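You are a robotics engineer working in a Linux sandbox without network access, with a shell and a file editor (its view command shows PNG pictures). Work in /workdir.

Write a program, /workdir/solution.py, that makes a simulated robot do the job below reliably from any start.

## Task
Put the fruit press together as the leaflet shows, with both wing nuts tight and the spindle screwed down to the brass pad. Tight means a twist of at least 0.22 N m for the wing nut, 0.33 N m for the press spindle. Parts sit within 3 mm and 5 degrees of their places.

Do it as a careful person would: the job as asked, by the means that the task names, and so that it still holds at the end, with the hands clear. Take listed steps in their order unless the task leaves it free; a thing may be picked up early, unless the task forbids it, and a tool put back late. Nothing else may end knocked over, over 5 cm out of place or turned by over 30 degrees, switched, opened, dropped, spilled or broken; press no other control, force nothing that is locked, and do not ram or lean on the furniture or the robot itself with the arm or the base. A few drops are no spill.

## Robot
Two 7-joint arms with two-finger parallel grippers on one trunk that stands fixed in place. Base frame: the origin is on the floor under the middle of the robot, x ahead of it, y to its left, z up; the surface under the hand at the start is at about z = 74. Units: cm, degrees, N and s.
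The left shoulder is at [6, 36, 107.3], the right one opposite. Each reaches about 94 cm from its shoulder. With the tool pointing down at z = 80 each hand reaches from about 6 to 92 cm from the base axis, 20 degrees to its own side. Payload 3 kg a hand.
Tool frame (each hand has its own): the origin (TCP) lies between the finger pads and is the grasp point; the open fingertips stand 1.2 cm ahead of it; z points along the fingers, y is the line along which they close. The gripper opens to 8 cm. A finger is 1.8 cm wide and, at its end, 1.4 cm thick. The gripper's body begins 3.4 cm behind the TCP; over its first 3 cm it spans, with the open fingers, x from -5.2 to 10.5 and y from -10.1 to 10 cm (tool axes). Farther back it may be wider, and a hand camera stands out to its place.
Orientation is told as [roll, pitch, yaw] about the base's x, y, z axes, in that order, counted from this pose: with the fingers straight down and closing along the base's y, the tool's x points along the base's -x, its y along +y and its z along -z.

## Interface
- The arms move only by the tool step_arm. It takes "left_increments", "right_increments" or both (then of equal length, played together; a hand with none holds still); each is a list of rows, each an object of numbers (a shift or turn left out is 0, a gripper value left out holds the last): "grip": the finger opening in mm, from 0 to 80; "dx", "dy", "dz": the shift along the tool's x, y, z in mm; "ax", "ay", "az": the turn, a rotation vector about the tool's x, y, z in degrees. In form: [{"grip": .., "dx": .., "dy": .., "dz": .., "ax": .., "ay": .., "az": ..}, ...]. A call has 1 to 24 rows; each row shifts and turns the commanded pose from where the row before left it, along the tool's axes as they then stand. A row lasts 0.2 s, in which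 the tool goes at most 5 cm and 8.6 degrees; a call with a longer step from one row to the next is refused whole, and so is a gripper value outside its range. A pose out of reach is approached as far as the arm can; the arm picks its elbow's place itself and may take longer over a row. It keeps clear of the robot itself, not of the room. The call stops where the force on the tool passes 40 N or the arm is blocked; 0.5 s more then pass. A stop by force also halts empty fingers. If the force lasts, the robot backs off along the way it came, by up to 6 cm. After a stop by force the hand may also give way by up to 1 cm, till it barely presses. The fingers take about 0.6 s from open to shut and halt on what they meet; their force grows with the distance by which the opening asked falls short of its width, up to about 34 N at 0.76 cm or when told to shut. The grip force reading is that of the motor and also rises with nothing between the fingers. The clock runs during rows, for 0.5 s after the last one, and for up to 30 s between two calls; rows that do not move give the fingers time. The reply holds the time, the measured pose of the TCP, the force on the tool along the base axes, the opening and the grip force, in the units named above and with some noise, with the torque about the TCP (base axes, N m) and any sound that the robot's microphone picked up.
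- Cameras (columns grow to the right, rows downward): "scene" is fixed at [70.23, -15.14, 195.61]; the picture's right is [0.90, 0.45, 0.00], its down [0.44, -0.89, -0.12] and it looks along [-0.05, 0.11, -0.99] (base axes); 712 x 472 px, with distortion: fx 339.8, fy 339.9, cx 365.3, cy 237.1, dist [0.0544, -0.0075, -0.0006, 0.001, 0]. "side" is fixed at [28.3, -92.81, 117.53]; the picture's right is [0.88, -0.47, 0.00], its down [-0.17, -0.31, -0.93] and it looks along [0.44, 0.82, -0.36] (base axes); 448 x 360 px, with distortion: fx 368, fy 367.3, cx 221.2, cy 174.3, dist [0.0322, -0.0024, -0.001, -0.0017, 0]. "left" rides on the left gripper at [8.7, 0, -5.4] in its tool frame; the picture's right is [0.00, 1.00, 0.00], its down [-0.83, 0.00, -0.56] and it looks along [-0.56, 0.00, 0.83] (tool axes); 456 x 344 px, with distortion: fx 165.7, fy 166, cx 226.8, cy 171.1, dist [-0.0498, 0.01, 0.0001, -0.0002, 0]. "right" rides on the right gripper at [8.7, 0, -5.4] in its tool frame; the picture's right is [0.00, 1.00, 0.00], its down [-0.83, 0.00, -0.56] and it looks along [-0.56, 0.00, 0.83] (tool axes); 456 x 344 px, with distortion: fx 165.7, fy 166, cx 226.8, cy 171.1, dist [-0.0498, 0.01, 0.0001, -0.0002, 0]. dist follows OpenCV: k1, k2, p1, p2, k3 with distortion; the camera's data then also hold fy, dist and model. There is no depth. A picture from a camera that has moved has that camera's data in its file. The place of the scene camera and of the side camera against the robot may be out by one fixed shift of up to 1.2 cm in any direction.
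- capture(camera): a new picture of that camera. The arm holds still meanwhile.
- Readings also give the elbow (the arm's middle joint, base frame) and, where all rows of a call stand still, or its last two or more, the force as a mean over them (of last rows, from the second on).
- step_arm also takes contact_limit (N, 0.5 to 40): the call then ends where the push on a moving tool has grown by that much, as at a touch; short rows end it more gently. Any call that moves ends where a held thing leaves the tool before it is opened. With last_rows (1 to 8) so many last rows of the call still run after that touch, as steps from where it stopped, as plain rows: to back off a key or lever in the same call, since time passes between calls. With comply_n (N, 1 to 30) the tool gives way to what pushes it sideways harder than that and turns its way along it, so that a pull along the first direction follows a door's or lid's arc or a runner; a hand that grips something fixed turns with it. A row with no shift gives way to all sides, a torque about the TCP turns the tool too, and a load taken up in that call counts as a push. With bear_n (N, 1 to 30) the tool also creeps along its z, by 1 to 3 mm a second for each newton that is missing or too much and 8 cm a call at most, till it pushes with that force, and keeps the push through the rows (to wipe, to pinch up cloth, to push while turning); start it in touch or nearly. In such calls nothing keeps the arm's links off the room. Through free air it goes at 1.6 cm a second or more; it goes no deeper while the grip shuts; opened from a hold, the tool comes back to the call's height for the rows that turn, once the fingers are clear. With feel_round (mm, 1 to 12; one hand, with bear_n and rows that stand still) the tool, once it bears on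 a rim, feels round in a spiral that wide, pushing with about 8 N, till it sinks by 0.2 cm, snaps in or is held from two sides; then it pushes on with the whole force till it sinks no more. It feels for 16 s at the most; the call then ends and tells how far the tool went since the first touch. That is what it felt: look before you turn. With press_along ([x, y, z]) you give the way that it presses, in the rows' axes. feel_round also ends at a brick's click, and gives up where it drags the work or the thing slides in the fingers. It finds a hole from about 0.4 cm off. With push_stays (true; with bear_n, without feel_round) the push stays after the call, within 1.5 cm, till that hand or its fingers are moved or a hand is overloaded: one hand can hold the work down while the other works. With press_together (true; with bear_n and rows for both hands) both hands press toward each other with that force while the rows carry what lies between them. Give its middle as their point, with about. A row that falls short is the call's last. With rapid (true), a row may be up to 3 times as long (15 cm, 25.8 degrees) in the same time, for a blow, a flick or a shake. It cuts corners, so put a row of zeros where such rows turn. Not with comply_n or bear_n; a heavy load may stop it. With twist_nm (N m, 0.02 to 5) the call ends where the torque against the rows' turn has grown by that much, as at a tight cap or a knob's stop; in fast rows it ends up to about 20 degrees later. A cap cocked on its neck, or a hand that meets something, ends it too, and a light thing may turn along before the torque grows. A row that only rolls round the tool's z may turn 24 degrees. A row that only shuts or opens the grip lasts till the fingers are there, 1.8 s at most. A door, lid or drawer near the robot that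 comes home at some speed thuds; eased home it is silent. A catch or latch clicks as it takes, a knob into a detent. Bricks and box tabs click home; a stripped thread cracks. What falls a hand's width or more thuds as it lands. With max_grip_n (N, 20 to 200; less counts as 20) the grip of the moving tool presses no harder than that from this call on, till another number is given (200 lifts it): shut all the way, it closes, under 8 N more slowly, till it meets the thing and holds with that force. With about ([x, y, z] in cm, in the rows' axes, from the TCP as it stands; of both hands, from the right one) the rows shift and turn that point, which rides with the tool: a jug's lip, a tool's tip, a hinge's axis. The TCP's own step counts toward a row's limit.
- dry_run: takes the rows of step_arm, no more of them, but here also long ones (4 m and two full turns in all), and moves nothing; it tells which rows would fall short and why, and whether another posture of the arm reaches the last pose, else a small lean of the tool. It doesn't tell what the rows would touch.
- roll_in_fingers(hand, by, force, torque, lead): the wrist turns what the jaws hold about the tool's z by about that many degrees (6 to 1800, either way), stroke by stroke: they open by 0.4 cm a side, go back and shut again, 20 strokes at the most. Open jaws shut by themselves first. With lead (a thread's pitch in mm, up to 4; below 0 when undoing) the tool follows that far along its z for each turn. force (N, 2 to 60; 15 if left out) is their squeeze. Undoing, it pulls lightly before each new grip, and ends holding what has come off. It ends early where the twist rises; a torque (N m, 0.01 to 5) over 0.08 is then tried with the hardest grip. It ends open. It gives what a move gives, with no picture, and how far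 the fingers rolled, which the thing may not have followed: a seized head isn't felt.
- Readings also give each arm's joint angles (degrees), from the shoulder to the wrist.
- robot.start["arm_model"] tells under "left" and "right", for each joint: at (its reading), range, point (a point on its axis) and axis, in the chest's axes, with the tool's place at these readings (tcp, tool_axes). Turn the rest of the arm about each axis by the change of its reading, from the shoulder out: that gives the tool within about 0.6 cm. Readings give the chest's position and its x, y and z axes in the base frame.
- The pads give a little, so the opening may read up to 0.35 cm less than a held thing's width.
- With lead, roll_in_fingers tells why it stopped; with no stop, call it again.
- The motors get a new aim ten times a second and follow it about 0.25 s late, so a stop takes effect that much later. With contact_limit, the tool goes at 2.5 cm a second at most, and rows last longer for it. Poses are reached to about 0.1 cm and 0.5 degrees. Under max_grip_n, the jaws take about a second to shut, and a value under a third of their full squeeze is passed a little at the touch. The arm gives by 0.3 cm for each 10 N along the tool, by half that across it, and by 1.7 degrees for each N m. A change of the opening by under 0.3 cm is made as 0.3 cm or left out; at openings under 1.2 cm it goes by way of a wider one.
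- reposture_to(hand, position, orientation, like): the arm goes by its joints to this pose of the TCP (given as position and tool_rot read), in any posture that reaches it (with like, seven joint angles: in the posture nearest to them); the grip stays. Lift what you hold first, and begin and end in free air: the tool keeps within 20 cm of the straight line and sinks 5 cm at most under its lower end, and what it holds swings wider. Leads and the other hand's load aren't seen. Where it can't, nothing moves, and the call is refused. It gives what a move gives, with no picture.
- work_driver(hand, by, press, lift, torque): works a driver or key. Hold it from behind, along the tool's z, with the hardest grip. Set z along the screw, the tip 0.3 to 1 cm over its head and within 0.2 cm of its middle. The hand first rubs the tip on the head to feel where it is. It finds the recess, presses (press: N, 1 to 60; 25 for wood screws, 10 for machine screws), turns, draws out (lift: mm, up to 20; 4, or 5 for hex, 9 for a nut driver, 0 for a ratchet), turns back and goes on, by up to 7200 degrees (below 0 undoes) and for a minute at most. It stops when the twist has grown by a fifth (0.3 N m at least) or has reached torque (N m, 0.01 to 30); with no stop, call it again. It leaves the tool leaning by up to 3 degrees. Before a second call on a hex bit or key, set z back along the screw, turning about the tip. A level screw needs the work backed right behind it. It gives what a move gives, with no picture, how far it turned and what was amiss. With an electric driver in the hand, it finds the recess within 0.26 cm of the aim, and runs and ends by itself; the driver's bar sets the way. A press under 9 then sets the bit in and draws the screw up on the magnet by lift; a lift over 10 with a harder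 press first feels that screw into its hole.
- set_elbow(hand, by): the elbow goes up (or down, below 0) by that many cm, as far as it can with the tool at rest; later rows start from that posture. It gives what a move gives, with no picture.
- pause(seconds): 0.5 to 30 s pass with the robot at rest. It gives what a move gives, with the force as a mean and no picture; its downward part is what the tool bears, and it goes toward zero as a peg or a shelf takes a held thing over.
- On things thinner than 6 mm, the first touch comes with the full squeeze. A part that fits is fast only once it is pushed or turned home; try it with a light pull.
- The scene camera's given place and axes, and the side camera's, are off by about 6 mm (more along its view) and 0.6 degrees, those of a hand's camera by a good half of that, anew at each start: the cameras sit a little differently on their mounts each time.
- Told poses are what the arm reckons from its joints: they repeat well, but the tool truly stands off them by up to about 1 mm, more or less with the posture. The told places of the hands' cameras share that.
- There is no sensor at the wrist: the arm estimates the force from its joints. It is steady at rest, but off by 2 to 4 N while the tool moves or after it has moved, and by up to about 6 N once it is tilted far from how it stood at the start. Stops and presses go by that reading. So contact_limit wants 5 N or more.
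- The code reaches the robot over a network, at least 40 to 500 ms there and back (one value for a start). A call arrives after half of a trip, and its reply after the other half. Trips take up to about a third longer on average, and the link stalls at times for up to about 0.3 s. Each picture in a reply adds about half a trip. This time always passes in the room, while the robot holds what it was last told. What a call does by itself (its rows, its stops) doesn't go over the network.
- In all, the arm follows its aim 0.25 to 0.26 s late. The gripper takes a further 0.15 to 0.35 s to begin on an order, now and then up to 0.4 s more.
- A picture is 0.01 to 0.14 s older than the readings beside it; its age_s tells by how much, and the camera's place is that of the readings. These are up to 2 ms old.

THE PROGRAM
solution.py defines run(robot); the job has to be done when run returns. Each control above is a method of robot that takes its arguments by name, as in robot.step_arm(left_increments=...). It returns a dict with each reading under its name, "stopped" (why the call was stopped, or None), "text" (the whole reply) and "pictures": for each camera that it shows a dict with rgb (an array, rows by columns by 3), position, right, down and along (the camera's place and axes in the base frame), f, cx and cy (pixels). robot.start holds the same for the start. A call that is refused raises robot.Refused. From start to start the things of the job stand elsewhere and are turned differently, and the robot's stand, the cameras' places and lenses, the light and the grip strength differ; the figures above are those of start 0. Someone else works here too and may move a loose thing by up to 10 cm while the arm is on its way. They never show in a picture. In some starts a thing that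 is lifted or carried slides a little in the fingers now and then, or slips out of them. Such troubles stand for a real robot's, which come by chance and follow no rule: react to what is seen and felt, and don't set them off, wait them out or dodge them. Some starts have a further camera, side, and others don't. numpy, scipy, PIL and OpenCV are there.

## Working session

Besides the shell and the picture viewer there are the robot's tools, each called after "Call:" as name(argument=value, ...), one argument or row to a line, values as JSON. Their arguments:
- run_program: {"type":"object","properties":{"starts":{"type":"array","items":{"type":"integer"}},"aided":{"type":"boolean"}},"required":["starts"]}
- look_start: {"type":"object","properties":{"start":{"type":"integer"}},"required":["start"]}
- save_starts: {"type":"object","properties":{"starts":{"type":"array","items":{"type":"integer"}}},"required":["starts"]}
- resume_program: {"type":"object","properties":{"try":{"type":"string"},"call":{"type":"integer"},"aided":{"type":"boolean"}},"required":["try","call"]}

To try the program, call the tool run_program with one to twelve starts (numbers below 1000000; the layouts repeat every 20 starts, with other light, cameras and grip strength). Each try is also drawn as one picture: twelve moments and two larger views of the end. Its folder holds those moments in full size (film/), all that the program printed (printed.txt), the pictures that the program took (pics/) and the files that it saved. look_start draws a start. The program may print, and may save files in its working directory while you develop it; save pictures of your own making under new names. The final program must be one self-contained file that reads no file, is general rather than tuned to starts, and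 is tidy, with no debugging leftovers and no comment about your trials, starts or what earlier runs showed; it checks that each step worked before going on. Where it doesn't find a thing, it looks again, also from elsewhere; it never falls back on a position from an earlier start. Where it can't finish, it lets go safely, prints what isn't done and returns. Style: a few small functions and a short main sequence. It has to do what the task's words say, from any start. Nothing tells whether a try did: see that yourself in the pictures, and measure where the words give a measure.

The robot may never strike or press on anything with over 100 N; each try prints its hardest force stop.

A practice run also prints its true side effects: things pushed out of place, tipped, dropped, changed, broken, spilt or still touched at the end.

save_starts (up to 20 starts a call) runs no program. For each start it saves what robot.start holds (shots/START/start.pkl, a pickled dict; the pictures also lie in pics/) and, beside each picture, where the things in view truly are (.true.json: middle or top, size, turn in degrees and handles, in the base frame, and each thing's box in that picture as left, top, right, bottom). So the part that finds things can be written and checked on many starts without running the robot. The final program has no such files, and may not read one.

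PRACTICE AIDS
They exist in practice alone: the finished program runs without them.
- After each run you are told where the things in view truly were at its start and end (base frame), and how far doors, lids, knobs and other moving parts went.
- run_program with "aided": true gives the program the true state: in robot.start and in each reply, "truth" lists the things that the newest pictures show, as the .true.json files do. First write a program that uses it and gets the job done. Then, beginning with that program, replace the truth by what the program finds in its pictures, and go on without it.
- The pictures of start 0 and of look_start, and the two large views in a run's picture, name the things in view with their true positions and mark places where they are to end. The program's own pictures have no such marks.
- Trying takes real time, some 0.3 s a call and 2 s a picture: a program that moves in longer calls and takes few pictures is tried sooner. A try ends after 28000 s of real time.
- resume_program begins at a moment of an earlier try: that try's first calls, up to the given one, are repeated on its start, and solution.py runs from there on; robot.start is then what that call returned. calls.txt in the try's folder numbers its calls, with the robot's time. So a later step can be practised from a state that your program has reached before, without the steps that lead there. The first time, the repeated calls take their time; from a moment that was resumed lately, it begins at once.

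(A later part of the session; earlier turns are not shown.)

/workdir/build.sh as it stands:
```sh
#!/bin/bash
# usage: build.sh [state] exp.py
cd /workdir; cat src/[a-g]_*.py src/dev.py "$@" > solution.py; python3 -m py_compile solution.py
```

```bash
cd /workdir; cat src/d_bench.py src/dev.py
```

```text
# ---------------------------------------------------------------- the bench and what is on it

class Thing:
    """A thing's shape and looks, and where it is: on the table, on another thing (its base) or, when askew, anyhow."""

    def __init__(self, name, shape, tone, period=0, rest=np.eye(4), twin=np.eye(4)):
        self.name, self.shape, self.tone, self.period, self.rest, self.twin = name, shape, tone, period, rest, twin
        self.marks, self.base, self.local, self.height = MARKS.get(name), None, None, TABLE + rest[2, 3]
        self.depth, self.sure, self.askew, self.seats = 0, False, False, []

    @property
    def pose(self):
        return self.base.pose @ self.local if self.base else self.local

    @property
    def middle(self):
        return carry(self.pose, self.shape.middle)

    def put(self, pose, base=None):
        self.base, self.local = base, inv(base.pose) @ pose if base else pose

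    def attach(self, base, seat, depth):
        self.base, self.local, self.height, self.depth, self.askew = base, seat, base.height + seat[2, 3], depth, False

    def lay(self, pose, askew=False):
        self.base, self.local, self.height, self.depth, self.askew = None, pose, pose[2, 3], 3 * askew, askew

    def settle(self, pose):
        """Takes a pose for one of the seats that the thing may be in, or for its rest on the table, if it is near enough."""
        pose = min((pose, pose @ self.twin), key=lambda pose: lean(pose @ inv(self.rest)))
        for base, seat, depth in self.seats:
            if lean(pose) < 5 and apart(pose, base.pose @ seat) < 0.5:
                return self.attach(base, seat, depth)
        resting = pose @ inv(self.rest)
        if lean(resting) < 4 and abs(resting[2, 3] - TABLE) < 0.4:
            return self.lay(up(level(resting), TABLE - resting[2, 3]) @ self.rest)
        return self.lay(pose, askew=True)


def gaps(bodies, obstacles, limit=1.5):
    """The gaps under the limit between any of the bodies and any of the obstacles."""
    found = [limit]
    for (a, a_pose), (b, b_pose) in itertools.product(bodies, obstacles):
        gap = limit
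        for shape, points in ((a, carry(inv(a_pose) @ b_pose, b.skin)), (b, carry(inv(b_pose) @ a_pose, a.skin))):
            near = points[((points > shape.low - limit) & (points < shape.high + limit)).all(1)]
            if not len(near):
                break
            gap = min(gap, shape.distance(near).min())
        found.append(gap)
    return np.array(found)


class Bench:
    def __init__(self, robot):
        self.arms = self.left, self.right = Arm(robot, "left"), Arm(robot, "right")
        self.scene = View(robot.start["pictures"].get("scene") or robot.capture(camera="scene")["pictures"]["scene"])
        self.pan, self.ring = Thing("pan", PAN, "red", 180), Thing("ring", RING, "dark", 180)
        self.rack, self.block = Thing("rack", RACK, "pale", 180), Thing("block", BLOCK, "pale", 90)
        self.hoop, self.bar = Thing("hoop", HOOP, "red"), Thing("bar", BAR, "red", 180)
        self.ram, self.pad = Thing("ram", RAM, "oak"), Thing("pad", PAD, "brass", twin=frame((0, 0, 1.58), roll=180))
        self.spindle = Thing("spindle", SPINDLE, "dark", 360, LYING, frame(yaw=180))
        self.nuts = [Thing("nut", NUT, "steel", 180) for _ in RODS]
        self.staves = [Thing("stave", STAVE, "oak", 180, twin=frame((0, 0, 10), roll=180)) for _ in SLOTS]
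        self.leaflet, self.top = Thing("leaflet", LEAFLET, "tinted"), None
        self.things = [self.pan, self.ring, self.rack, self.hoop, self.bar, self.ram, self.pad, self.spindle, self.block,
                       self.leaflet, *self.nuts, *self.staves]

    def others(self, *but):
        return [(thing.shape, thing.pose) for thing in self.things if thing.local is not None and thing not in but]

    def near(self, pose, *but):
        return [(shape, place) for shape, place in self.others(*but) if apart(place, pose) < 24 and shape is not LEAFLET]

    def nearer(self, thing):
        return self.left if thing.local is not None and thing.middle[1] > 0 else self.right

    # -------- moving about

    def headroom(self, arm, poses, margin):
        """How far these poses have to be raised for the hand and its load to pass over everything."""
        tops = np.full((160, 240), TABLE, np.float32)

        def cells(points):
            return tuple(np.clip(points[:, :2] + (0, 120), 0, (159, 239)).astype(int).T)

        for shape, pose in self.others(arm.load):
            points = carry(pose, shape.skin)
            np.maximum.at(tops, cells(points), points[:, 2])
        tops = cv2.dilate(tops, np.ones((5, 5)))
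        body = [PALM.skin, fingers(arm.opening).skin] + ([carry(arm.held, arm.load.shape.skin)] if arm.load else [])
        points = np.vstack([carry(pose, np.vstack(body)) for pose in poses])
        return max(0.0, (tops[cells(points)] + margin - points[:, 2]).max())

    def route(self, arm, start, end):
        low = min(start[2, 3], end[2, 3])
        ends = [up(pose, low - pose[2, 3]) for pose in (start, end)]
        height = low + self.headroom(arm, [ends[0], *arm.path(*ends, pace=2.5)], 1.5)
        return [arm.within_reach(up(pose, height - pose[2, 3]), 0.3) if height > pose[2, 3] else pose for pose in (start, end)]

    def call(self, arm):
        """Takes the other arm out of the way."""
        other = self.right if arm is self.left else self.left
        if other.busy:
            self.park(other)
        arm.busy = True

    def cross(self, arm, end, grip=None):
        """Goes up, and over everything to above a pose."""
        self.call(arm)
        arm.raise_elbow()
        arm.go(*self.route(arm, arm.aim, end), grip=grip, pace=3 if arm.load else 4.5)
        arm.raise_elbow()

    def travel(self, arm, end, grip=None):
        self.cross(arm, end, grip)
        if apart(arm.aim, end) > 0.2:
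            arm.go(end, pace=2.5)

    def park(self, arm):
        home = tool((34, 46 * arm.sign, TABLE + 31))
        arm.busy = False
        arm.raise_elbow()
        arm.go(*self.route(arm, arm.aim, home), home)
        arm.raise_elbow()

    def view(self, arm, at, distance, yaw, pitch):
        """Takes a picture of a point; the yaw counts from the way that the arm reaches out."""
        target = frame(at, arm.azimuth(shift(*at)))
        hand = tool((0, 0, 0), yaw, pitch)
        hand = shift(*-carry(hand @ MOUNT, (0, 0, distance))) @ hand
        tilted = [target @ frame(pitch=-tilt) @ hand for tilt in range(0, 46, 3)]
        pose = next((pose for pose in tilted if arm.stretch(pose) < -2.5), tilted[-1])
        self.travel(arm, arm.within_reach(up(pose, self.headroom(arm, [pose], 2.0))))
        return arm.look()

    # -------- finding things

    def overview(self, arm, spots):
        views = []
        for x, y, pitch in spots:
            self.travel(arm, arm.within_reach(tool((x, y, TABLE + 31), 0, pitch)), grip=8)
            views.append(arm.look())
        return views

    def spot(self, thing, plan, avoid=(), least=0.5):
        """Sets a thing's place from a plan, clear of the other things. Tells whether it was found."""
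        covered = [carry(pose, shape.skin) for shape, pose in self.others(thing, *self.riders(thing))]
        if thing in self.nuts and self.leaflet.local is not None:
            covered.append(carry(self.leaflet.pose, np.mgrid[-1:40, -28:28, :1].reshape(3, -1).T))
        yaws = range(-30, 31, 3) if thing is self.leaflet else [0] if thing is self.pan else range(0, thing.period or 1, 5)
        pose, score = plan.best(thing.marks, yaws, np.vstack([np.zeros((0, 3)), *covered, *avoid]))
        print("spot", thing.name, six(pose), round(score, 2))  # dev
        if score > least:
            if thing.local is not None and thing.period < 360:
                turn = 0 if len(yaws) == 1 else wrap(heading(pose) - heading(thing.pose), thing.period or 360)
                pose = frame(pose[:3, 3], heading(thing.pose) + turn)
            thing.put(pose @ thing.rest)
            thing.height = thing.pose[2, 3]
        return score > least

    def riders(self, thing):
        return [other for other in self.things if other.base and (other.base is thing or other.base.base is thing)]

    def turn_pan(self, views):
        """Finds the way that the rods stand, which the pan's colour does not show."""
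        def clearness(pose):
            return np.concatenate([view.match(POSTS, pose, 2, ())[3] for view in views]).mean()

        rim = fit(RIM, self.pan.pose, views, (1.5, 1.5, 0.04, 0, 0, 0))[0]
        self.pan.put(max((rim @ frame(yaw=yaw) for yaw in range(-88, 92, 4)), key=clearness))

    def survey(self):
        views = []
        for wander in (0, 6, -6):
            views += self.overview(self.right, [(x + wander, y + wander, pitch) for x, y, pitch in SURVEY])
            views += self.overview(self.left, [(x + wander, wander - y, pitch) for x, y, pitch in SURVEY[:3]])
            plan = Plan(views, (64, 0), (44, 70))
            missing = [thing.name for thing in self.things[:9] if not self.spot(thing, plan)]
            if not missing:
                break
        else:
            raise Setback("not found: " + ", ".join(missing))
        self.spot(self.leaflet, Plan([*views, self.scene], self.pan.pose[:2, 3] + (33, 0), (26, 48)), least=0.2)
        for nut in self.nuts:
            self.spot(nut, plan)
        for stave, slot in zip(self.staves, SLOTS):
            stave.attach(self.rack, slot, 2.0)
        self.turn_pan(views)
        for thing in (self.pan, self.rack):
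            thing.put(fit(self.whole(thing), thing.pose, views, reach=4)[0])
        self.top = cv2.convexHull(np.vstack([carry(thing.pose, thing.shape.skin)[:, :2] for thing in self.things[:9]]).astype(np.float32))

    def whole(self, thing, *but):
        """The shape of a thing with all that it carries."""
        parts = [thing] + [rider for rider in self.riders(thing) if rider not in but]
        return joined([(part.shape, inv(thing.pose) @ part.pose) for part in parts]) if len(parts) > 1 else thing.shape

    def calibrate(self, arm, thing):
        """Finds how the camera sits on its mount, from views all round a thing."""
        self.find(thing)
        at = carry(thing.pose, (0, 0, 2))
        views = [self.view(arm, at, *spec) for spec in ((19, 0, 30), (15, 70 * arm.sign, 0), (14, 0, -15), (15, -100 * arm.sign, 0))]
        pose, support = fit(thing.shape, thing.pose, views, reach=8, others=self.near(thing.pose, thing), calibrate=True)
        print("calibrate", six(pose), support, offset(np.eye(4), arm.skew))  # dev
        if support < 0.65:
            for v in views: snapshot(v, [(thing.shape, pose)], "cal")  # dev
            arm.skew = np.eye(4)
            raise Setback(f"the views of the {thing.name} do not agree")
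        thing.put(pose)
        arm.calibrated = True

    def measure(self, thing, views, reach, load=None, guesses=(), least=0.5):
        """The place of a thing, with all that it carries, by views that have to show that share of its edges."""
        shape, others = self.whole(thing), self.near(thing.pose, thing, *self.riders(thing)) + ([load] if load else [])
        guesses = [up(guess, thing.height - guess[2, 3]) for guess in (thing.pose, *guesses)]
        spread = (1.5, 1.5, 0.04, 0, 0, 10 * bool(thing.period))
        pose, support = max((fit(shape, guess, views, spread, reach, others, pivot=level(guess)) for guess in guesses),
                            key=lambda result: result[1])
        print("  sight", thing.name, offset(thing.pose, pose), round(support, 2))  # dev
        if support < least:
            snapshot(views[0], [(shape, pose)], "lost")  # dev
            raise Setback(f"the {thing.name} is not where it was")
        return pose

    def sight(self, thing, views, reach=5, load=None, guesses=()):
        """Corrects the place of a thing. Tells how far off it was."""
        before, pose = thing.pose, self.measure(thing, views, reach, load, guesses, 0.35 if thing.askew else 0.5)
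        thing.put(pose, thing.base)
        return apart(pose, before)

    def inspect(self, arm, thing):
        """Has a close look at the place of a thing. Tells whether it is there."""
        before = thing.pose
        at = carry(before @ inv(thing.rest), (0, 0, 1.5))
        views = [self.view(arm, at, 13 if thing in self.nuts else 24 if thing in (self.pan, self.rack) else 18, 0, 30)]
        if thing is self.pan:
            views.append(self.view(arm, at + (0, 0, 7), 24, 30 * arm.sign, -10))
        if not self.spot(thing, Plan(views, at, 20)) or apart(thing.pose, before) > 4:
            return False
        if thing is self.pan:
            self.turn_pan(views)
        try:
            self.sight(thing, views, 6, guesses=[before] + [shift(*polar(0.6, angle)) @ thing.pose for angle in range(0, 360, 90)])
        except Setback:
            return False
        return True

    def find(self, thing):
        """Looks for a thing where it was last seen, then round about, and then all over the table."""
        while thing.base:
            thing = thing.base
        arm, decoys = self.nearer(thing), []
        for spots in (None, None, SURVEY[::3], None, SURVEY, None, SURVEY, SURVEY):
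            if thing.sure or not thing.marks:
                break
            if spots:
                views = self.overview(arm, [(x, -arm.sign * y, pitch) for x, y, pitch in spots])
                self.spot(thing, Plan(views, (64, 0), (44, 70)), decoys)
            if thing.local is not None:
                before = thing.pose
                thing.sure = self.inspect(arm, thing)
                if not thing.sure and thing in self.nuts and apart(thing.pose, before) < 4:
                    decoys.append(carry(thing.pose, rounds(0.5, 1.5)[:, :3]))
                    thing.local = None
        if not thing.sure:
            thing.askew = thing.name in PINCHES and thing.local is not None
            raise Setback(f"the {thing.name} is not to be seen in its place")

    def locate(self, thing, views, middle, guesses):
        """A score and the pose near a point, however it leans, that the views bear out best."""
        shape, others = thing.shape, self.near(shift(*middle), thing)
        alike = [(other.shape, other.pose) for other in self.things
                 if other.tone == thing.tone and other is not thing and other.local is not None]
        cloud = Cloud(views, shape, thing.tone, others, alike, middle)

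        def rated(guess):
            pose, support = fit(shape, guess, views, (0.6, 0.6, 0.6, 8, 8, 8), 4, others, pivot=guess @ shift(*shape.middle))
            sunk = -min(0, gaps([(shape, pose)], others).min(), carry(pose, shape.skin)[:, 2].min() - TABLE) * (abs(pose[2, 2]) < 0.9)
            print("    cand", six(pose @ shift(*shape.middle)), round(support, 2), round(cloud.scores(pose[None])[0], 2), round(sunk, 2))  # dev
            return support + 0.4 * cloud.scores(pose[None])[0] - 0.2 * max(0, sunk - 0.3), up(pose, min(sunk, 0.3))

        def best(results):
            return max(results, key=lambda result: result[0], default=(0, thing.pose))

        score, pose = best(map(rated, [*guesses, *cloud.candidates(65 if thing in (self.ring, self.hoop) else 180, 6)]))
        if score and thing in self.staves:
            flat = np.degrees(np.arctan2(pose[2, 1], pose[2, 0])) if abs(pose[2, 2]) < 0.9 else 0
            score, pose = best([(score, pose)] + [rated(up(pose @ frame(yaw=flat + turn), -0.2)) for turn in (0, 45, 90, 135)])
            score, pose = best([(score, pose)] + [rated(pose @ shift(z=along)) for along in (-1.6, -0.8, 0.8, 1.6)])
        return score, pose

    def search(self, thing):
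        """Looks from all sides for a thing that may lie anyhow: where it was last, then round about. Tells whether it is found."""
        arm = self.nearer(thing)
        last, seats = np.r_[thing.middle[:2], TABLE + 3], [base.pose @ seat for base, seat, _ in thing.seats]
        for at in [last] + [last + polar(22, angle) for angle in range(0, 360, 60)]:
            views = [self.view(arm, at, 27, yaw * arm.sign, pitch) for yaw, pitch in ((60, 0), (-20, 30), (-130, 0))]
            score, pose = self.locate(thing, views, at, [seat for seat in seats if apart(seat, shift(*at)) < 20])
            keep_search(self, thing, views, at, score, pose)  # dev
            if score > 0.5:
                thing.lay(pose, askew=True)
                views += [self.view(arm, thing.middle, 16, yaw * arm.sign, pitch) for yaw, pitch in ((-150, 10), (-45, -10), (40, 20))]
                score, pose = self.locate(thing, views, thing.middle, [pose])
                keep_search(self, thing, views, thing.middle, score, pose)  # dev
                if score > 0.65:
                    thing.settle(pose)
                    thing.sure = True
                    return True
        thing.lay(shift(*last[:2], TABLE) @ thing.rest)
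        return False

    def free_places(self, thing, rests):
        """Poses for a thing on the roomiest stretches of the table, in any of those ways of resting."""
        spots, places = np.mgrid[24:104:2, -70:70:2, TABLE + 2.5:TABLE + 3].reshape(3, -1).T, []
        room = np.min([shape.distance(carry(inv(pose), spots)) for shape, pose in self.others(thing)]
                      + [[2 + cv2.pointPolygonTest(self.top, spot[:2].tolist(), True) for spot in spots]], axis=0)
        rests = [shift(*-carry(rest, thing.shape.middle)[:2]) @ rest for rest in rests]
        need = max(5, 0.85 * norm(carry(rests[0], thing.shape.skin)[:, :2], axis=1).max())
        for _ in range(24):
            if room.max() > need:
                spot = spots[room.argmax()]
                room[norm(spots - spot, axis=1) < 6] = 0
                places += [frame((*spot[:2], TABLE), yaw) @ rest for yaw in range(0, 360, 30) for rest in rests]
        return [place for place in places if gaps([(thing.shape, place)], self.near(place, thing)).min() >= 1.5]


SURVEY = [(52, -44, 20), (72, -42, 12), (70, -12, 12), (52, -12, 20)]


# ---- development helpers
import pickle, time, os
np.set_printoptions(precision=2, suppress=True, linewidth=200)
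_print=print
def print(*a,**k):
    if os.path.exists('solution.py') and os.path.exists('build.sh'): return _print(*a,**k)
    with open('log.txt','a') as f: _print(*a,file=f)
    if str(a[0]).startswith(('Setback','Not done','The ','@@@ GIVE')): _print(*a)
def six(T): return np.r_[T[:3,3],Rotation.from_matrix(T[:3,:3]).as_euler('xyz',degrees=True)]
def show(A,t=''):
    r=A.reply
    print(t,'t=%.1f'%r['clock'],six(A.pose@DOWN),'F',A.force,'T',A.torque,'open',A.opening,r[A.side+'_finger_force'],(r['stopped'] or '')[:60],
          {k:v for k,v in r.items() if not k.startswith(('left','right','chest')) and k not in('text','pictures','clock','stopped','truth') and not k.startswith('stopped')} or '')
def overlay(view,items,scale=3,crop=True,others=()):
    im=cv2.resize(np.clip(255*(view.rgb/255)**.75,0,255).astype(np.uint8)[:,:,::-1],None,fx=scale,fy=scale,interpolation=cv2.INTER_CUBIC);al=[]
    for shape,pose in items:
        e=shape.edges(carry(inv(pose),view.camera[:3,3]));P=carry(pose,e[:,:3]);P=P[view.shows(P,others)]
        uv=view.pixels(P);al.append(uv)
        for u,v in (uv+.5)*scale-.5: cv2.circle(im,(int(round(u)),int(round(v))),1,(0,255,0),-1)
    uv=np.vstack(al) if al else []
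    if crop and len(uv):
        a=np.clip(uv.min(0)-14,0,None).astype(int)*scale;b=(uv.max(0)+14).astype(int)*scale;im=im[a[1]:b[1],a[0]:b[0]]
    return im
def save(name,view,items,**k): cv2.imwrite(name+'.png',overlay(view,items,**k))
def lit(T): return 'np.array(%s)'%np.round(T,6).tolist()
SHOT=itertools.count()
def snapshot(view,items,tag):
    n=next(SHOT);cv2.imwrite('s%03d_%s.jpg'%(n,tag),overlay(view,items,scale=2,crop=False));print('    [s%03d]'%n)
def state_of(B):
    ix=lambda t:B.things.index(t) if t else None
    L=lambda m:None if m is None else np.asarray(m).tolist()
    return dict(things=[(ix(t.base),L(t.local)) for t in B.things],extra=[(float(t.height),t.depth,t.sure,t.askew,[(ix(b),L(s),d) for b,s,d in t.seats]) for t in B.things],
            arms=[(L(a.skew),ix(a.load),L(a.held),a.busy,a.calibrated) for a in B.arms],top=L(B.top))
def dump(B):
    t=max(B.left.reply['clock'],B.right.reply['clock']);open('state_%05.0f.txt'%(t*10),'w').write('STATE='+repr(state_of(B))+'\n');print('=== state at',t)
def restore(B,S=None):
    S=S or STATE
    for t,(b,l) in zip(B.things,S['things']): t.base,t.local=None if b is None else B.things[b],None if l is None else np.array(l)
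    for t,e in zip(B.things,S['extra']):
        t.height,t.depth,t.sure=e[:3]
        if len(e)>3: t.askew,t.seats=e[3],[(B.things[b],np.array(s),d) for b,s,d in e[4]]
    for a,(s,l,h,b,*c) in zip(B.arms,S['arms']): a.skew,a.load,a.held,a.busy,a.calibrated=np.array(s),None if l is None else B.things[l],None if h is None else np.array(h),b,(c or [True])[0]
    B.top=np.array(S['top'],np.float32) if S.get('top') else None
SEARCH=itertools.count()
def keep_search(B,thing,views,at,score,pose):
    n=next(SEARCH);truth=views[-1].arm.reply.get('truth')
    pickle.dump(dict(state=state_of(B),thing=B.things.index(thing),views=[v.raw for v in views],at=at,truth=truth,pose=pose),open('search_%02d.pkl'%n,'wb'))
    print('  search',n,round(score,2),six(pose@shift(*thing.shape.middle)))
    snapshot(views[-2],[(thing.shape,pose)],'search')
def verify_dev(B,arm,thing):
    view=arm.look();snapshot(view,[(thing.shape,thing.pose)],'screwed')
```

```bash
cd /workdir; cat src/e_hands.py src/f_screw.py src/g_job.py
```

```text
# ---------------------------------------------------------------- choosing a grasp

Grasp = collections.namedtuple("Grasp", "cost pose width play")

WALL = [frame(yaw=angle) for angle in range(0, 360, 15)]
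PINCHES = {
    "stave": [(0.1 * abs(z - 6.5), frame((0, 0, z), yaw), width) for z in (1.2, 3.5, 5, 6.5, 8.8) for yaw, width in ((0, 1.0), (90, 2.4))],
    "ring": [(0, turn @ shift(0, 6.15, 1.0), 2.2) for turn in WALL],
    "hoop": [(0, turn @ shift(0, 6.1, 0.7), 2.1) for turn in WALL],
    "ram": [(0, turn @ shift(z=z), 3.8) for turn in WALL[:12] for z in (6, 9.6)],
    "pad": [(0, turn @ shift(z=0.8), 2.35) for turn in WALL[:12]],
    "bar": [(0.2 * abs(x), frame((x, 0, 0.8), roll=roll), width) for x in (-6, -3, 0, 3, 6) for roll, width in ((0, 3.2), (90, 1.6))],
    "nut": [(0, shift(z=0.6), 1.7)],
    "spindle": [(0, shift(z=z), 1.3) for z in (3, 4.8)] + [(0.1 * abs(y), frame((0, y, 7.55), roll=90), 1.4) for y in (-3.6, -2.4, 2.4, 3.6)],
}


def turns(pose, step):
    return [pose @ frame(yaw=yaw) for yaw in range(0, 360, step)]


def wall_grasps(radius, z, width):
    return [Grasp(0.015 * abs(pitch), turn @ tool((0, radius, z + 0.006 * abs(pitch)), yaw, pitch), width, 2.2)
            for turn in WALL for yaw in (0, 180) for pitch in (0, 15, 28, -15)]


def top_grasps(z, width, step, pitches=(0, 15, -15, 28), play=1.6):
    return [Grasp(0.015 * abs(pitch), tool((0, 0, z + 0.006 * abs(pitch)), yaw, pitch), width, play)
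            for yaw in range(0, 360, step) for pitch in pitches]


def pinches(thing):
    """Grasps from above, at any slant, for a thing that may lie anyhow."""
    slants = [frame(pitch=pitch) @ frame(yaw=yaw) for pitch in range(0, 360, 10) for yaw in (0, 180)]
    grasps = [(cost, middle @ slant, width) for cost, middle, width in PINCHES[thing.name] for slant in slants]
    return [Grasp(cost + back + 0.01 * lean(thing.pose @ pose @ DOWN), pose @ shift(z=-back), width, 1.3)
            for cost, pose, width in grasps if lean(thing.pose @ pose @ DOWN) < 44 for back in (0.2, 0.6, 0.9, 1.15)]


def crowding(bench, hand, opening, thing, pose, but=()):
    """A cost for a hand that holds a thing at that pose: how near it comes to other things and to the table."""
    if carry(hand, fingers(opening).skin)[:, 2].min() < TABLE + 0.08:
        return np.inf
    obstacles, own = [(shape, place) for shape, place in bench.others(thing, *but) if apart(place, hand) < 45], (thing.shape, pose)
    palm = np.r_[gaps([(PALM, hand)], obstacles + [own]), min(1.5, carry(hand, PALM.skin)[:, 2].min() - TABLE)]
    tips = np.r_[gaps([(fingers(opening), hand)], obstacles, 1.0), gaps([(fingers(opening), hand)], [own], 0.2) * 5]
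    if min(palm.min() - 0.2, tips.min() - 0.1) < 0:
        return np.inf
    return ((1.5 - palm) ** 2).sum() + ((1.0 - tips) ** 2).sum()


def in_the_way(hand, opening, things):
    return [thing for thing in things if gaps([(PALM, hand), (fingers(opening), hand)], [(thing.shape, thing.pose)]).min() < 0.5]


def hidden(bench, thing, pose, hand):
    """Whether another stave stands between the hand's camera and the foot of a stave."""
    eye, foot = up(hand @ MOUNT, 2)[:3, 3], carry(pose, [(0, 0, 0.5)])
    return any(shape.hides(carry(inv(place), foot), carry(inv(place), eye), 0.3)[0]
               for shape, place in bench.near(pose, thing) if shape is STAVE is thing.shape)


def strain(arm, hand, rise):
    """A cost for a hand's pose: how near it lies to the ends of the arm's reach and of the wrist's turn."""
    slant, twist = lean(hand @ DOWN), arm.twist(hand)
    if slant > 73 or abs(twist) > 155 or slant > 45 and (hand[2, 0] < 0.65 or not -30 < arm.sign * twist < 120):
        return np.inf
    near, far = sorted((arm.stretch(hand), arm.stretch(up(hand, rise))))
    if far > -0.6:
        return np.inf
    return (0.03 * max(0, far + 5) ** 2 + 0.5 * max(0, -52 - near) + 0.02 * max(0, abs(twist) - 135)
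            + abs(twist) * (0.008 if slant > 45 else 0.001) + 0.02 * max(0, slant - 45))


def choose(bench, arm, thing, grasps, seats, movable=()):
    """The best grasp and seat: clear of other things, or of as many of the movable ones as may be, and in reach at both ends."""
    order, refusals = itertools.count(), 0
    queue = sorted((grasp.cost + strain(arm, thing.pose @ grasp.pose, 12), next(order), 0, grasp, None) for grasp in grasps)
    while queue and queue[0][0] < np.inf and refusals < 60:
        cost, _, stage, grasp, seat = heapq.heappop(queue)
        hand = (thing.pose if seat is None else seat) @ grasp.pose
        if stage == 0:
            extra = crowding(bench, hand, grasp.width + grasp.play, thing, thing.pose, movable)
            onward = [(extra + 3 * len(in_the_way(hand, grasp.width + grasp.play, movable)), None)] if extra < np.inf else []
        elif stage == 1:
            onward = [(strain(arm, seat @ grasp.pose, 16), seat) for seat in seats]
        elif stage == 2:
            onward = [(crowding(bench, hand, grasp.width + 1.2, thing, seat) + 0.5 * hidden(bench, thing, up(seat, 2), hand), seat)]
        else:
            bench.call(arm)
            if arm.reaches([up(thing.pose @ grasp.pose, 12), thing.pose @ grasp.pose, up(hand, 16), hand]):
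                print("choose", thing.name, round(cost, 2), six(thing.pose @ grasp.pose @ DOWN), six(hand @ DOWN))  # dev
                return grasp, seat
            onward, refusals = [], refusals + 1
        for extra, seat in onward:
            if extra < np.inf:
                heapq.heappush(queue, (cost + extra, next(order), stage + 1, grasp, seat))
    raise NoWay(f"no way to take the {thing.name} to its place")


# ---------------------------------------------------------------- taking and placing

FIRM, SLID = (0.1, 0.05, 0.04, 0.2, 0.25, 0.3), (0.6, 0.08, 0.6, 0.5, 8, 0.5)
ASIDE = [np.eye(4)] * 2 + [shift(*polar(0.15, angle)) for angle in (0, 180, 90, 270)] + [frame(yaw=yaw) for yaw in (0.7, -0.7)]


def over(hand, height):
    """A hand's pose on its way down, with the fingers on either side of what they are to take."""
    way = np.array([0, 0, 1]) - hand[2, 1] * hand[:3, 1]
    return shift(*way * height / norm(way)) @ hand


def take(bench, arm, thing, grasp):
    """Looks twice on the way down, shuts the fingers on the thing and lifts it a little."""
    stand = thing.base or thing
    bench.cross(arm, up(over(thing.pose @ grasp.pose, 3), 6), grip=grasp.width + grasp.play)
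    for height in (6, 0):
        arm.go(up(over(thing.pose @ grasp.pose, 3), height), pace=2.5)
        if bench.sight(stand, [arm.look()], reach=4 if thing.askew else 7) > 2:
            raise Setback(f"the {thing.name} has been moved")
    hand = thing.pose @ grasp.pose
    arm.go(over(hand, 1.8), pace=1.5)
    if arm.move(hand, pace=1, contact_limit=12) and apart(arm.pose, hand) > 0.3:
        raise Setback(f"the fingers met something at the {thing.name}")
    arm.grip(0)
    show(arm, "  shut")  # dev
    if not grasp.width - 0.5 < arm.opening < grasp.width + 0.3:
        raise Setback(f"the fingers missed the {thing.name}")
    held = inv(arm.pose) @ thing.pose
    arm.load, arm.held = thing, shift(y=(inv(grasp.pose) - held)[1, 3]) @ held
    thing.seats = [(thing.base, thing.local, thing.depth)] if thing.base else []
    thing.base, thing.local = None, None
    if arm.move(up(arm.aim, max(2.5, thing.depth + 1)), pace=0.5, contact_limit=25):
        raise Setback(f"the {thing.name} does not come free")


def in_hand(bench, arm, view):
    """Corrects how the load lies in the fingers."""
    def result(slide, spread, reach):
        return fit(arm.load.shape, view.hand @ slide @ arm.held, [view], spread, reach, bench.near(view.hand), pivot=view.hand)

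    firm, slid = result(np.eye(4), FIRM, 3), result(np.eye(4), SLID, 9)
    if max(firm[1], slid[1]) < 0.6:
        sag = inv(view.hand)[:3, 2] * (-1, 0, -1)
        slid = max((result(shift(*drop * sag) @ frame(pitch=pitch), SLID, 9) for drop in (0, 0.7) for pitch in (0, -8, 8, -18, 18)),
                   key=lambda result: result[1])
    pose, support = slid if slid[1] > firm[1] + 0.08 else firm
    print("  held", offset(view.hand, firm[0] @ inv(arm.held)), round(firm[1], 2), offset(view.hand, slid[0] @ inv(arm.held)), round(slid[1], 2))  # dev
    if support < 0.5:
        snapshot(view, [(arm.load.shape, pose)], "slid")  # dev
        raise Setback(f"the {arm.load.name} does not lie in the fingers as it did")
    arm.held = inv(view.hand) @ pose
    return arm.load.shape, pose


def watch(bench, arm, base, reach):
    """Corrects the places of the load and of its base by a picture. The load hides too much of the pan or block to go by."""
    view = arm.look()
    load = in_hand(bench, arm, view)
    if base is bench.pan:
        if apart(bench.measure(base, [view], reach, load, least=0.3), base.pose) > 1.2:
            raise Setback("the pan has been moved")
    elif base is not bench.block:
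        bench.sight(base, [view], reach, load)
    snapshot(view, [load, (bench.whole(base), base.pose)], "up")  # dev


def line_up(bench, arm, base, seat, height):
    """Brings the load to that height over its seat on the base, by what the camera shows of both."""
    for _ in range(4):
        arm.go(up(base.pose @ seat, height) @ inv(arm.held), pace=2)
        watch(bench, arm, base, 4)
        miss = offset(up(base.pose @ seat, height), arm.pose @ arm.held)
        print("  miss", miss)  # dev
        if norm(miss[:2]) < 0.15 and norm(miss[3:]) < 1:
            break


def lower(bench, arm, goal, entry, end):
    """Lowers the load past the height at which it meets its counterpart, and on to the end. Tells how high it stays."""
    arm.go(up(goal, entry + 0.3) @ inv(arm.held))
    caught = arm.move(up(goal, entry - 0.7 if entry - end > 3 else entry - 0.5) @ inv(arm.held), pace=0.3, contact_limit=8)
    if not caught and entry - end > 3:
        in_hand(bench, arm, arm.look())
        caught = lean(arm.pose @ arm.held) > 2
    if not caught:
        arm.move(up(goal, end) @ inv(arm.held), pace=0.4, contact_limit=10)
    show(arm, "  lowered, %.2f left" % (arm.pose @ arm.held - goal)[2, 3])  # dev
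    return (arm.pose @ arm.held - goal)[2, 3]


def insert(bench, arm, base, seat, entries):
    """Puts the load in its seat on the base; at the heights of the entries it meets its counterpart."""
    thing = arm.load
    thing.seats.append((base, seat, entries[0]))
    bench.cross(arm, up(base.pose @ seat, entries[0] + 0.5) @ inv(arm.held))
    watch(bench, arm, base, 6)
    for entry, next_entry in zip(entries, [*entries[1:], -1.0]):
        for aside in ASIDE:
            line_up(bench, arm, base, seat, entry + 0.4)
            left = lower(bench, arm, base.pose @ seat @ aside, entry, next_entry + 0.5)
            if left < (next_entry + 0.7 if next_entry > 0 else max(0.25, min(entry / 2, 0.6))):
                break
        else:
            raise Setback(f"the {thing.name} does not go in")
    thing.attach(base, seat, entries[0])
    release(arm, 1.25)
    verify(bench, arm, thing)


def release(arm, play):
    """Opens the fingers and draws them back."""
    arm.load = None
    arm.grip(min(8, arm.opening + play))
    arm.go(arm.aim @ shift(z=-4.5), pace=1.5)


def verify(bench, arm, thing):
    """Checks by a picture that a thing has stayed in its seat."""
    view = arm.look()
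    pose, support = fit(thing.shape, thing.pose, [view], (0.3, 0.3, 0.3, 3, 3, 3), 4, bench.near(thing.pose, thing))
    miss = offset(thing.pose, pose)
    print("  stands", miss, round(support, 2))  # dev
    snapshot(view, [(thing.shape, pose)], "stands")  # dev
    if support < 0.35 or norm(miss[:2]) > 0.45 or miss[2] > 0.6 or norm(miss[3:5]) > 6:
        thing.lay(thing.pose, askew=True)
        raise Setback(f"the {thing.name} does not sit in its place")


def set_down(bench, arm, place):
    """Puts the load on the table."""
    thing = arm.load
    bench.travel(arm, up(place, 2) @ inv(arm.held))
    in_hand(bench, arm, arm.look())
    arm.go(up(place, 0.8) @ inv(arm.held), pace=1)
    arm.move(up(place, -0.3) @ inv(arm.held), pace=0.25, contact_limit=6)
    show(arm, "  set down, %.2f left" % (arm.pose @ arm.held - place)[2, 3])  # dev
    thing.lay(place, askew=not thing.marks)
    thing.sure = False
    release(arm, 1.6)


def move_aside(bench, arm, thing, suits):
    """Moves a thing to a free place on the table that suits the next step, with this arm or else the other."""
    places = [*filter(suits, bench.free_places(thing, [thing.rest]))]
    for helper in sorted(bench.arms, key=lambda helper: helper is not arm):
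        try:
            grasp, place = choose(bench, helper, thing, pinches(thing), places)
        except NoWay:
            continue
        take(bench, helper, thing, grasp)
        return set_down(bench, helper, place)
    raise NoWay(f"no way to move the {thing.name}")


def fetch(bench, arm, thing, grasps, base, seats):
    """Takes a thing by a grasp that suits one of the seats on the base, and tells which. If it lies badly, it is moved first."""
    def suits(place):
        return any(strain(arm, place @ grasp.pose, 12) < 0.6 and crowding(bench, place @ grasp.pose, grasp.width + 2, thing, place) < 1
                   for grasp in grasps)

    for last in (False, True):
        bench.find(base)
        bench.find(thing)
        try:
            grasp, seat = choose(bench, arm, thing, grasps, [base.pose @ seat for seat in seats])
        except NoWay:
            if last or thing.base or not thing.marks:
                raise
            move_aside(bench, arm, thing, suits)
        else:
            seat = inv(base.pose) @ seat
            take(bench, arm, thing, grasp)
            return seat


def transfer(bench, arm, thing, grasps, base, seats, entries):
    insert(bench, arm, base, fetch(bench, arm, thing, grasps, base, seats), entries)


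def sight_rods(bench, arm):
    """Corrects the pan's place by a look straight down each rod."""
    bench.find(bench.pan)
    views = []
    for rod in RODS:
        eye = carry(bench.pan.pose @ rod, (0, 0, ROD_TOP + 8.5))
        hands = [frame(eye, arm.azimuth(shift(*eye)) + yaw) @ DOWN @ shift(*-MOUNT[:3, 3]) for yaw in range(0, 360, 30)]
        bench.travel(arm, arm.within_reach(min(hands, key=lambda hand: strain(arm, hand, 2) + 0.002 * abs(arm.twist(hand))), 0.6))
        views.append(arm.look())
    pose, support = fit(TIPS, up(bench.pan.pose, TABLE - bench.pan.pose[2, 3]), views, reach=6)
    print("  rods", offset(bench.pan.pose, pose), round(support, 2))  # dev
    for v in views: snapshot(v, [(TIPS, pose)], "rod")  # dev
    if support < 0.4:
        raise Setback("the rods are not where they were")
    bench.pan.put(pose)


# ---------------------------------------------------------------- threads

def stroke(hand, axis, angle, lead=0.0, step=22.5):
    """Poses of a hand that turns clockwise about an upright axis and follows a thread."""
    count = max(1, int(np.ceil(abs(angle) / step)))
    return [shift(*axis, -lead * part / 360) @ frame(yaw=-part) @ shift(*-axis) @ hand for part in np.linspace(0, angle, count + 1)[1:]]


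def wound_back(arm, place):
    """The heading from which the wrist can turn farthest clockwise."""
    return arm.azimuth(place) - 45 * arm.sign + 140


def catch_thread(arm, axis, lead):
    """Presses the load on its thread and turns it in. Tells whether it then holds against a light pull."""
    arm.move(up(arm.aim, -0.18))
    arm.send(arm.rows(stroke(arm.aim, axis, 270, lead, 15)))
    show(arm, "  turned in")  # dev
    turned_in = arm.pose
    arm.move(up(turned_in, 0.55))
    show(arm, "  pulled")  # dev
    holds = arm.pose[2, 3] < turned_in[2, 3] + 0.25
    arm.move(turned_in)
    return holds


def resists(arm, axis):
    """Turns on in small steps. Tells whether the twist rises well over what counts as tight."""
    twists = [0, 0]
    for _ in range(20):
        arm.send(arm.rows(stroke(arm.aim, axis, 2.5)) + [{}, {}])
        twists.append(arm.torque[2])
        if twists[-1] > 0.95 or np.mean(twists[-3:]) > 0.6 or len(twists) > 7 and np.mean(twists[-6:]) < 0.12:
            break
    print("  twists", np.array(twists[2:]))  # dev
    return twists[-1] > 0.95 or np.mean(twists[-3:]) > 0.6 or np.mean(twists[-6:]) > 0.45


def regrip(arm, axis, height, angle, lift, width):
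    """Lets go of the load, turns back by that angle and takes it again. It tries again a little further on if it misses."""
    for angle in (angle, -30, -30):
        end = tool((*axis, height), heading(arm.pose @ DOWN))
        poses = [up(end, lift), *stroke(up(end, lift), axis, -angle)]
        arm.send([{"grip": 52.0}] + arm.rows(poses + [up(poses[-1], -lift)]) + [{}, {"grip": 0.0}])
        if abs(arm.opening - width) < 0.4:
            return
    raise Setback(f"the fingers missed the {arm.load.name}")


def screw_down(arm, axis, lead, lowest, lift, expected):
    """Turns the load by half turns until it is tight, with the hand no lower than given. It is to take about the expected turns."""
    width, last, turned, doubted = arm.opening, wound_back(arm, arm.pose) - 225, 0, False
    for _ in range(int(3 * expected) + 8):
        if arm.angles(arm.pose)[2] < last + 60:
            regrip(arm, axis, max(arm.aim[2, 3], lowest), 180, lift, width)
        before, angle = arm.pose, arm.angles(arm.aim)[2] - last
        stopped = arm.send(arm.rows(stroke(arm.aim, axis, angle, lead, 22.5 if turned < 0.6 * expected - 0.5 else 11)), twist_nm=0.45)
        turned += (arm.angles(before)[2] - arm.angles(arm.pose)[2]) / 360
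        show(arm, "  stroke %s %.2f" % (axis, turned))  # dev
        if stopped and resists(arm, axis):
            if turned > 0.7 * expected or doubted:
                return turned > 0.4 * expected
            regrip(arm, axis, max(arm.aim[2, 3], lowest), 0, 0, width)
            doubted = True
        elif not stopped and abs(angle - 180) < 50:
            axis = 0.3 * axis + 0.35 * (before + arm.pose)[:2, 3]
    raise Setback(f"the {arm.load.name} does not get tight")


def fasten(bench, arm, top, lead, travel, lift):
    """Screws the load down by that travel, on the thread that begins at a place on the crossbar."""
    bar, thing = bench.bar, arm.load
    seat = top @ frame(yaw=wound_back(arm, bar.pose @ top) - heading(bar.pose @ top @ inv(arm.held) @ DOWN))
    bench.cross(arm, up(bar.pose @ seat, 1) @ inv(arm.held))
    for aside in ASIDE[:6]:
        line_up(bench, arm, bar, seat, 0.9)
        goal = bar.pose @ seat @ aside
        arm.go(up(goal, 0.6) @ inv(arm.held))
        touched = arm.move(up(goal, -0.6) @ inv(arm.held), pace=0.15, contact_limit=6)
        print("  touch at", (arm.pose @ arm.held - goal)[2, 3])  # dev
        if touched and catch_thread(arm, goal[:2, 3], lead):
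            break
    else:
        raise Setback(f"the {thing.name} does not catch its thread")
    if not screw_down(arm, goal[:2, 3], lead, (goal @ inv(arm.held))[2, 3] - travel + 0.1, lift, travel / lead - 0.75):
        print(f"The {thing.name} got tight sooner than it should have; it may not be all the way down.")
    thing.attach(bar, up(top, -travel) @ frame(yaw=heading(arm.pose @ arm.held) - heading(bar.pose)), 0)
    release(arm, 3.2)
    verify_dev(bench, arm, thing)  # dev


# ---------------------------------------------------------------- the steps of the leaflet

def seat_ring(bench):
    bench.find(bench.ring)
    sight_rods(bench, bench.left)
    transfer(bench, bench.left, bench.ring, wall_grasps(6.15, 1.5, 2.2), bench.pan, turns(shift(z=FLOOR), 180),
             [ROD_TOP - FLOOR, SHOULDER - FLOOR])


def vacant(bench, base, seats):
    return [seat for seat in seats if all(apart(seat, stave.local) > 1.5 for stave in bench.staves if stave.base is base)]


def move_stave(bench, arm, stave, base, seats):
    transfer(bench, arm, stave, top_grasps(9.6, 1.0, 180), base, [turn for seat in seats for turn in turns(seat, 180)],
             [1.6 if base is bench.ring else 2.0])


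def seat_stave(bench, stave):
    """Fills the free socket farthest from the left arm; one beyond its reach by way of the right arm."""
    ring, left, right = bench.ring, bench.left, bench.right
    free = vacant(bench, ring, SOCKETS)
    goal = max(free, key=lambda socket: apart(ring.pose @ socket, shift(*left.shoulder)))
    try:
        move_stave(bench, left, stave, ring, [goal])
    except NoWay:
        move_stave(bench, left, stave, ring, [socket for socket in free if right.stretch(ring.pose @ socket @ tool((0, 0, 20))) < -4])
        move_stave(bench, right, stave, ring, [goal])


def seat_hoop(bench):
    transfer(bench, bench.right, bench.hoop, wall_grasps(6.1, 1.45, 2.1), bench.ring, turns(shift(z=9.4), 15), [1.0])


def seat_ram(bench):
    transfer(bench, bench.right, bench.ram, top_grasps(10.1, 3.8, 15), bench.ring, turns(shift(), 15), [10.9, 2.0])


def seat_pad(bench):
    transfer(bench, bench.right, bench.pad, top_grasps(2.2, 2.35, 15, (0, 15, -15, 25)), bench.ram, turns(shift(z=10.1), 15), [0.7])


def seat_bar(bench):
    bench.find(bench.bar)
    sight_rods(bench, bench.right)
    transfer(bench, bench.right, bench.bar, top_grasps(1.5, 3.2, 180, (0,), 2.0), bench.pan, turns(shift(z=SHOULDER), 180),
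             [ROD_TOP - SHOULDER])


def fasten_nut(bench, nut, rod):
    top = rod @ shift(z=ROD_TOP - SHOULDER)
    arm = bench.right if bench.right.stretch(bench.bar.pose @ top @ tool((0, 0, 4))) < -1.5 else bench.left
    fetch(bench, arm, nut, top_grasps(1.5, 1.7, 180, (0,), 1.9), bench.bar, turns(top, 45))
    fasten(bench, arm, top, 0.15, 1.0, 0)


def stand_spindle(bench):
    """Takes the lying spindle by its shaft and stands it in the block, from where it can be taken by its head."""
    arm, block = bench.right, bench.block
    grasps = [Grasp(cost, inv(LYING) @ tool((2.7, 0, 1.6), 0, pitch), 1.3, 1.6) for cost, pitch in ((0, -20), (0.3, -13))]
    seat = fetch(bench, arm, bench.spindle, grasps, block, turns(shift(z=0.6), 15))
    bench.travel(arm, up(block.pose @ seat, 3) @ inv(arm.held) @ shift(z=-7))
    bench.sight(block, [arm.look()], 6, (SPINDLE, arm.pose @ arm.held))
    insert(bench, arm, block, seat, [3.0])


def fasten_spindle(bench):
    top, grasps = shift(z=1.2), [Grasp(0, tool((0, 0, 7.9), yaw), 2.35, 2.0) for yaw in (90, 270)]
    fetch(bench, bench.right, bench.spindle, grasps, bench.bar, turns(top, 45))
    fasten(bench, bench.right, top, 0.4, 1.7, 2.0)


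# ---------------------------------------------------------------- setbacks

def retrieve(bench, thing):
    """Looks for a thing that has fallen and brings it a step nearer to standing on the table."""
    if not bench.search(thing) or not thing.askew:
        return
    print("  lies", thing.name, six(thing.pose @ shift(*thing.shape.middle)))  # dev
    rests = [[thing.rest, thing.rest @ thing.twin]]
    if thing in bench.staves:
        rests.append([frame((0, 0, z), pitch=90) @ frame(yaw=yaw) for z, yaw in ((1.2, 0), (0.5, 90), (1.2, 180), (0.5, 270))])
    movable = [stave for stave in bench.staves if stave.base and bench.ring.base and not bench.hoop.base]
    arms = sorted(bench.arms, key=lambda arm: arm is not bench.nearer(thing))
    for ignored, rest, arm in itertools.product(([], movable), rests, arms):
        places = [place for place in bench.free_places(thing, rest)
                  if thing.marks or strain(bench.left, tool(carry(place, STAVE.middle) + (0, 0, 5)), 12) < 0.6]
        try:
            grasp, place = choose(bench, arm, thing, pinches(thing), places, ignored)
        except NoWay:
            continue
        staves = in_the_way(thing.pose @ grasp.pose, grasp.width + grasp.play, ignored)
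        print("  in the way", len(staves))  # dev
        if staves:
            return clear_away(bench, staves)
        take(bench, arm, thing, grasp)
        return set_down(bench, arm, place)
    raise NoWay(f"no way to pick up the fallen {thing.name}")


def clear_away(bench, staves):
    """Moves staves from the rack to the ring, or from the ring back to the rack."""
    for stave in staves:
        if stave.base is bench.rack:
            seat_stave(bench, stave)
        else:
            move_stave(bench, bench.left, stave, bench.rack, vacant(bench, bench.rack, SLOTS))


def unload(bench, arm):
    """Puts the load on a free place; failing that, lowers it where it is until it touches and lets go."""
    thing = arm.load
    try:
        if not arm.move(up(arm.aim, 3), pace=0.5, contact_limit=15):
            places = sorted(bench.free_places(thing, [thing.rest]), key=lambda place: strain(arm, place @ inv(arm.held), 16))[:60]
            return set_down(bench, arm, min(places, key=lambda place: strain(arm, place @ inv(arm.held), 16)
                                            + crowding(bench, place @ inv(arm.held), arm.opening + 1.6, thing, place)))
    except (Setback, ValueError):
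        if not arm.load:
            return
    if arm.opening > 0.3:
        arm.load = None
        arm.move(up(arm.aim, TABLE + 1.6 - arm.aim[2, 3]), pace=0.5, contact_limit=7)
    pose = arm.pose @ arm.held
    thing.lay(up(pose, TABLE - carry(pose, thing.shape.skin)[:, 2].min()), askew=True)
    release(arm, 2)


def recover(bench):
    """Frees the hands, and takes no place for granted any more."""
    for arm in bench.arms:
        if arm.busy: snapshot(View(arm.robot.capture(camera=arm.side)["pictures"][arm.side], arm), [], "setback")  # dev
        try:
            if arm.load:
                unload(bench, arm)
            elif arm.busy:
                arm.move(up(arm.aim, 3), pace=1, grip=min(8, arm.opening + 2))
        except Setback as setback:
            print(f"Setback: {setback}.")
    for thing in bench.things:
        thing.sure = False


# ---------------------------------------------------------------- the job

def steps(bench):
    """What is still to do, first things first."""
    if bench.top is None:
        yield "the survey of the table", Bench.survey
    for arm, thing in ((bench.right, bench.bar), (bench.left, bench.ring)):
        if not arm.calibrated:
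            yield f"the check of the {arm.side} camera", Bench.calibrate, arm, thing
    for thing in bench.things:
        if thing.askew:
            yield f"picking up the {thing.name}", retrieve, thing
    if not bench.ring.base:
        yield "the ring", seat_ring
    for stave in sorted(bench.staves, key=lambda stave: (bool(stave.base), stave.pose[1, 3])):
        if stave.base is not bench.ring:
            yield "the staves", seat_stave, stave
    for thing, step in ((bench.hoop, seat_hoop), (bench.ram, seat_ram), (bench.pad, seat_pad), (bench.bar, seat_bar)):
        if not thing.base:
            yield f"the {thing.name}", step
    nuts = sorted((nut for nut in bench.nuts if not nut.base), key=lambda nut: np.inf if nut.local is None else nut.pose[1, 3] - nut.pose[0, 3])
    rods = [rod for rod in RODS if all(apart(rod, nut.local) > 5 for nut in bench.nuts if nut.base)]
    for nut, rod in zip(nuts, sorted(rods, key=lambda rod: (bench.bar.pose @ rod)[1, 3])):
        yield "the wing nuts", fasten_nut, nut, rod
    if bench.spindle.base is not bench.bar:
        yield "the spindle", fasten_spindle if bench.spindle.base else stand_spindle


def run(robot):
    bench, setbacks = Bench(robot), collections.Counter()
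    for _ in range(100):
        name, step, *args = next(steps(bench), (None, None))
        if not step or setbacks[name] >= 8:
            break
        print("#####", step.__name__); bench.left.send([{}]); dump(bench)  # dev
        try:
            step(bench, *args)
        except Setback as setback:
            print(f"Setback with {name}: {setback}.")
            setbacks[name] += 1
            recover(bench)
    with contextlib.suppress(Setback):
        bench.park(bench.left if bench.left.busy else bench.right)
    print(f"Not done: {name} and all that follows." if step else "The press is together.")
```

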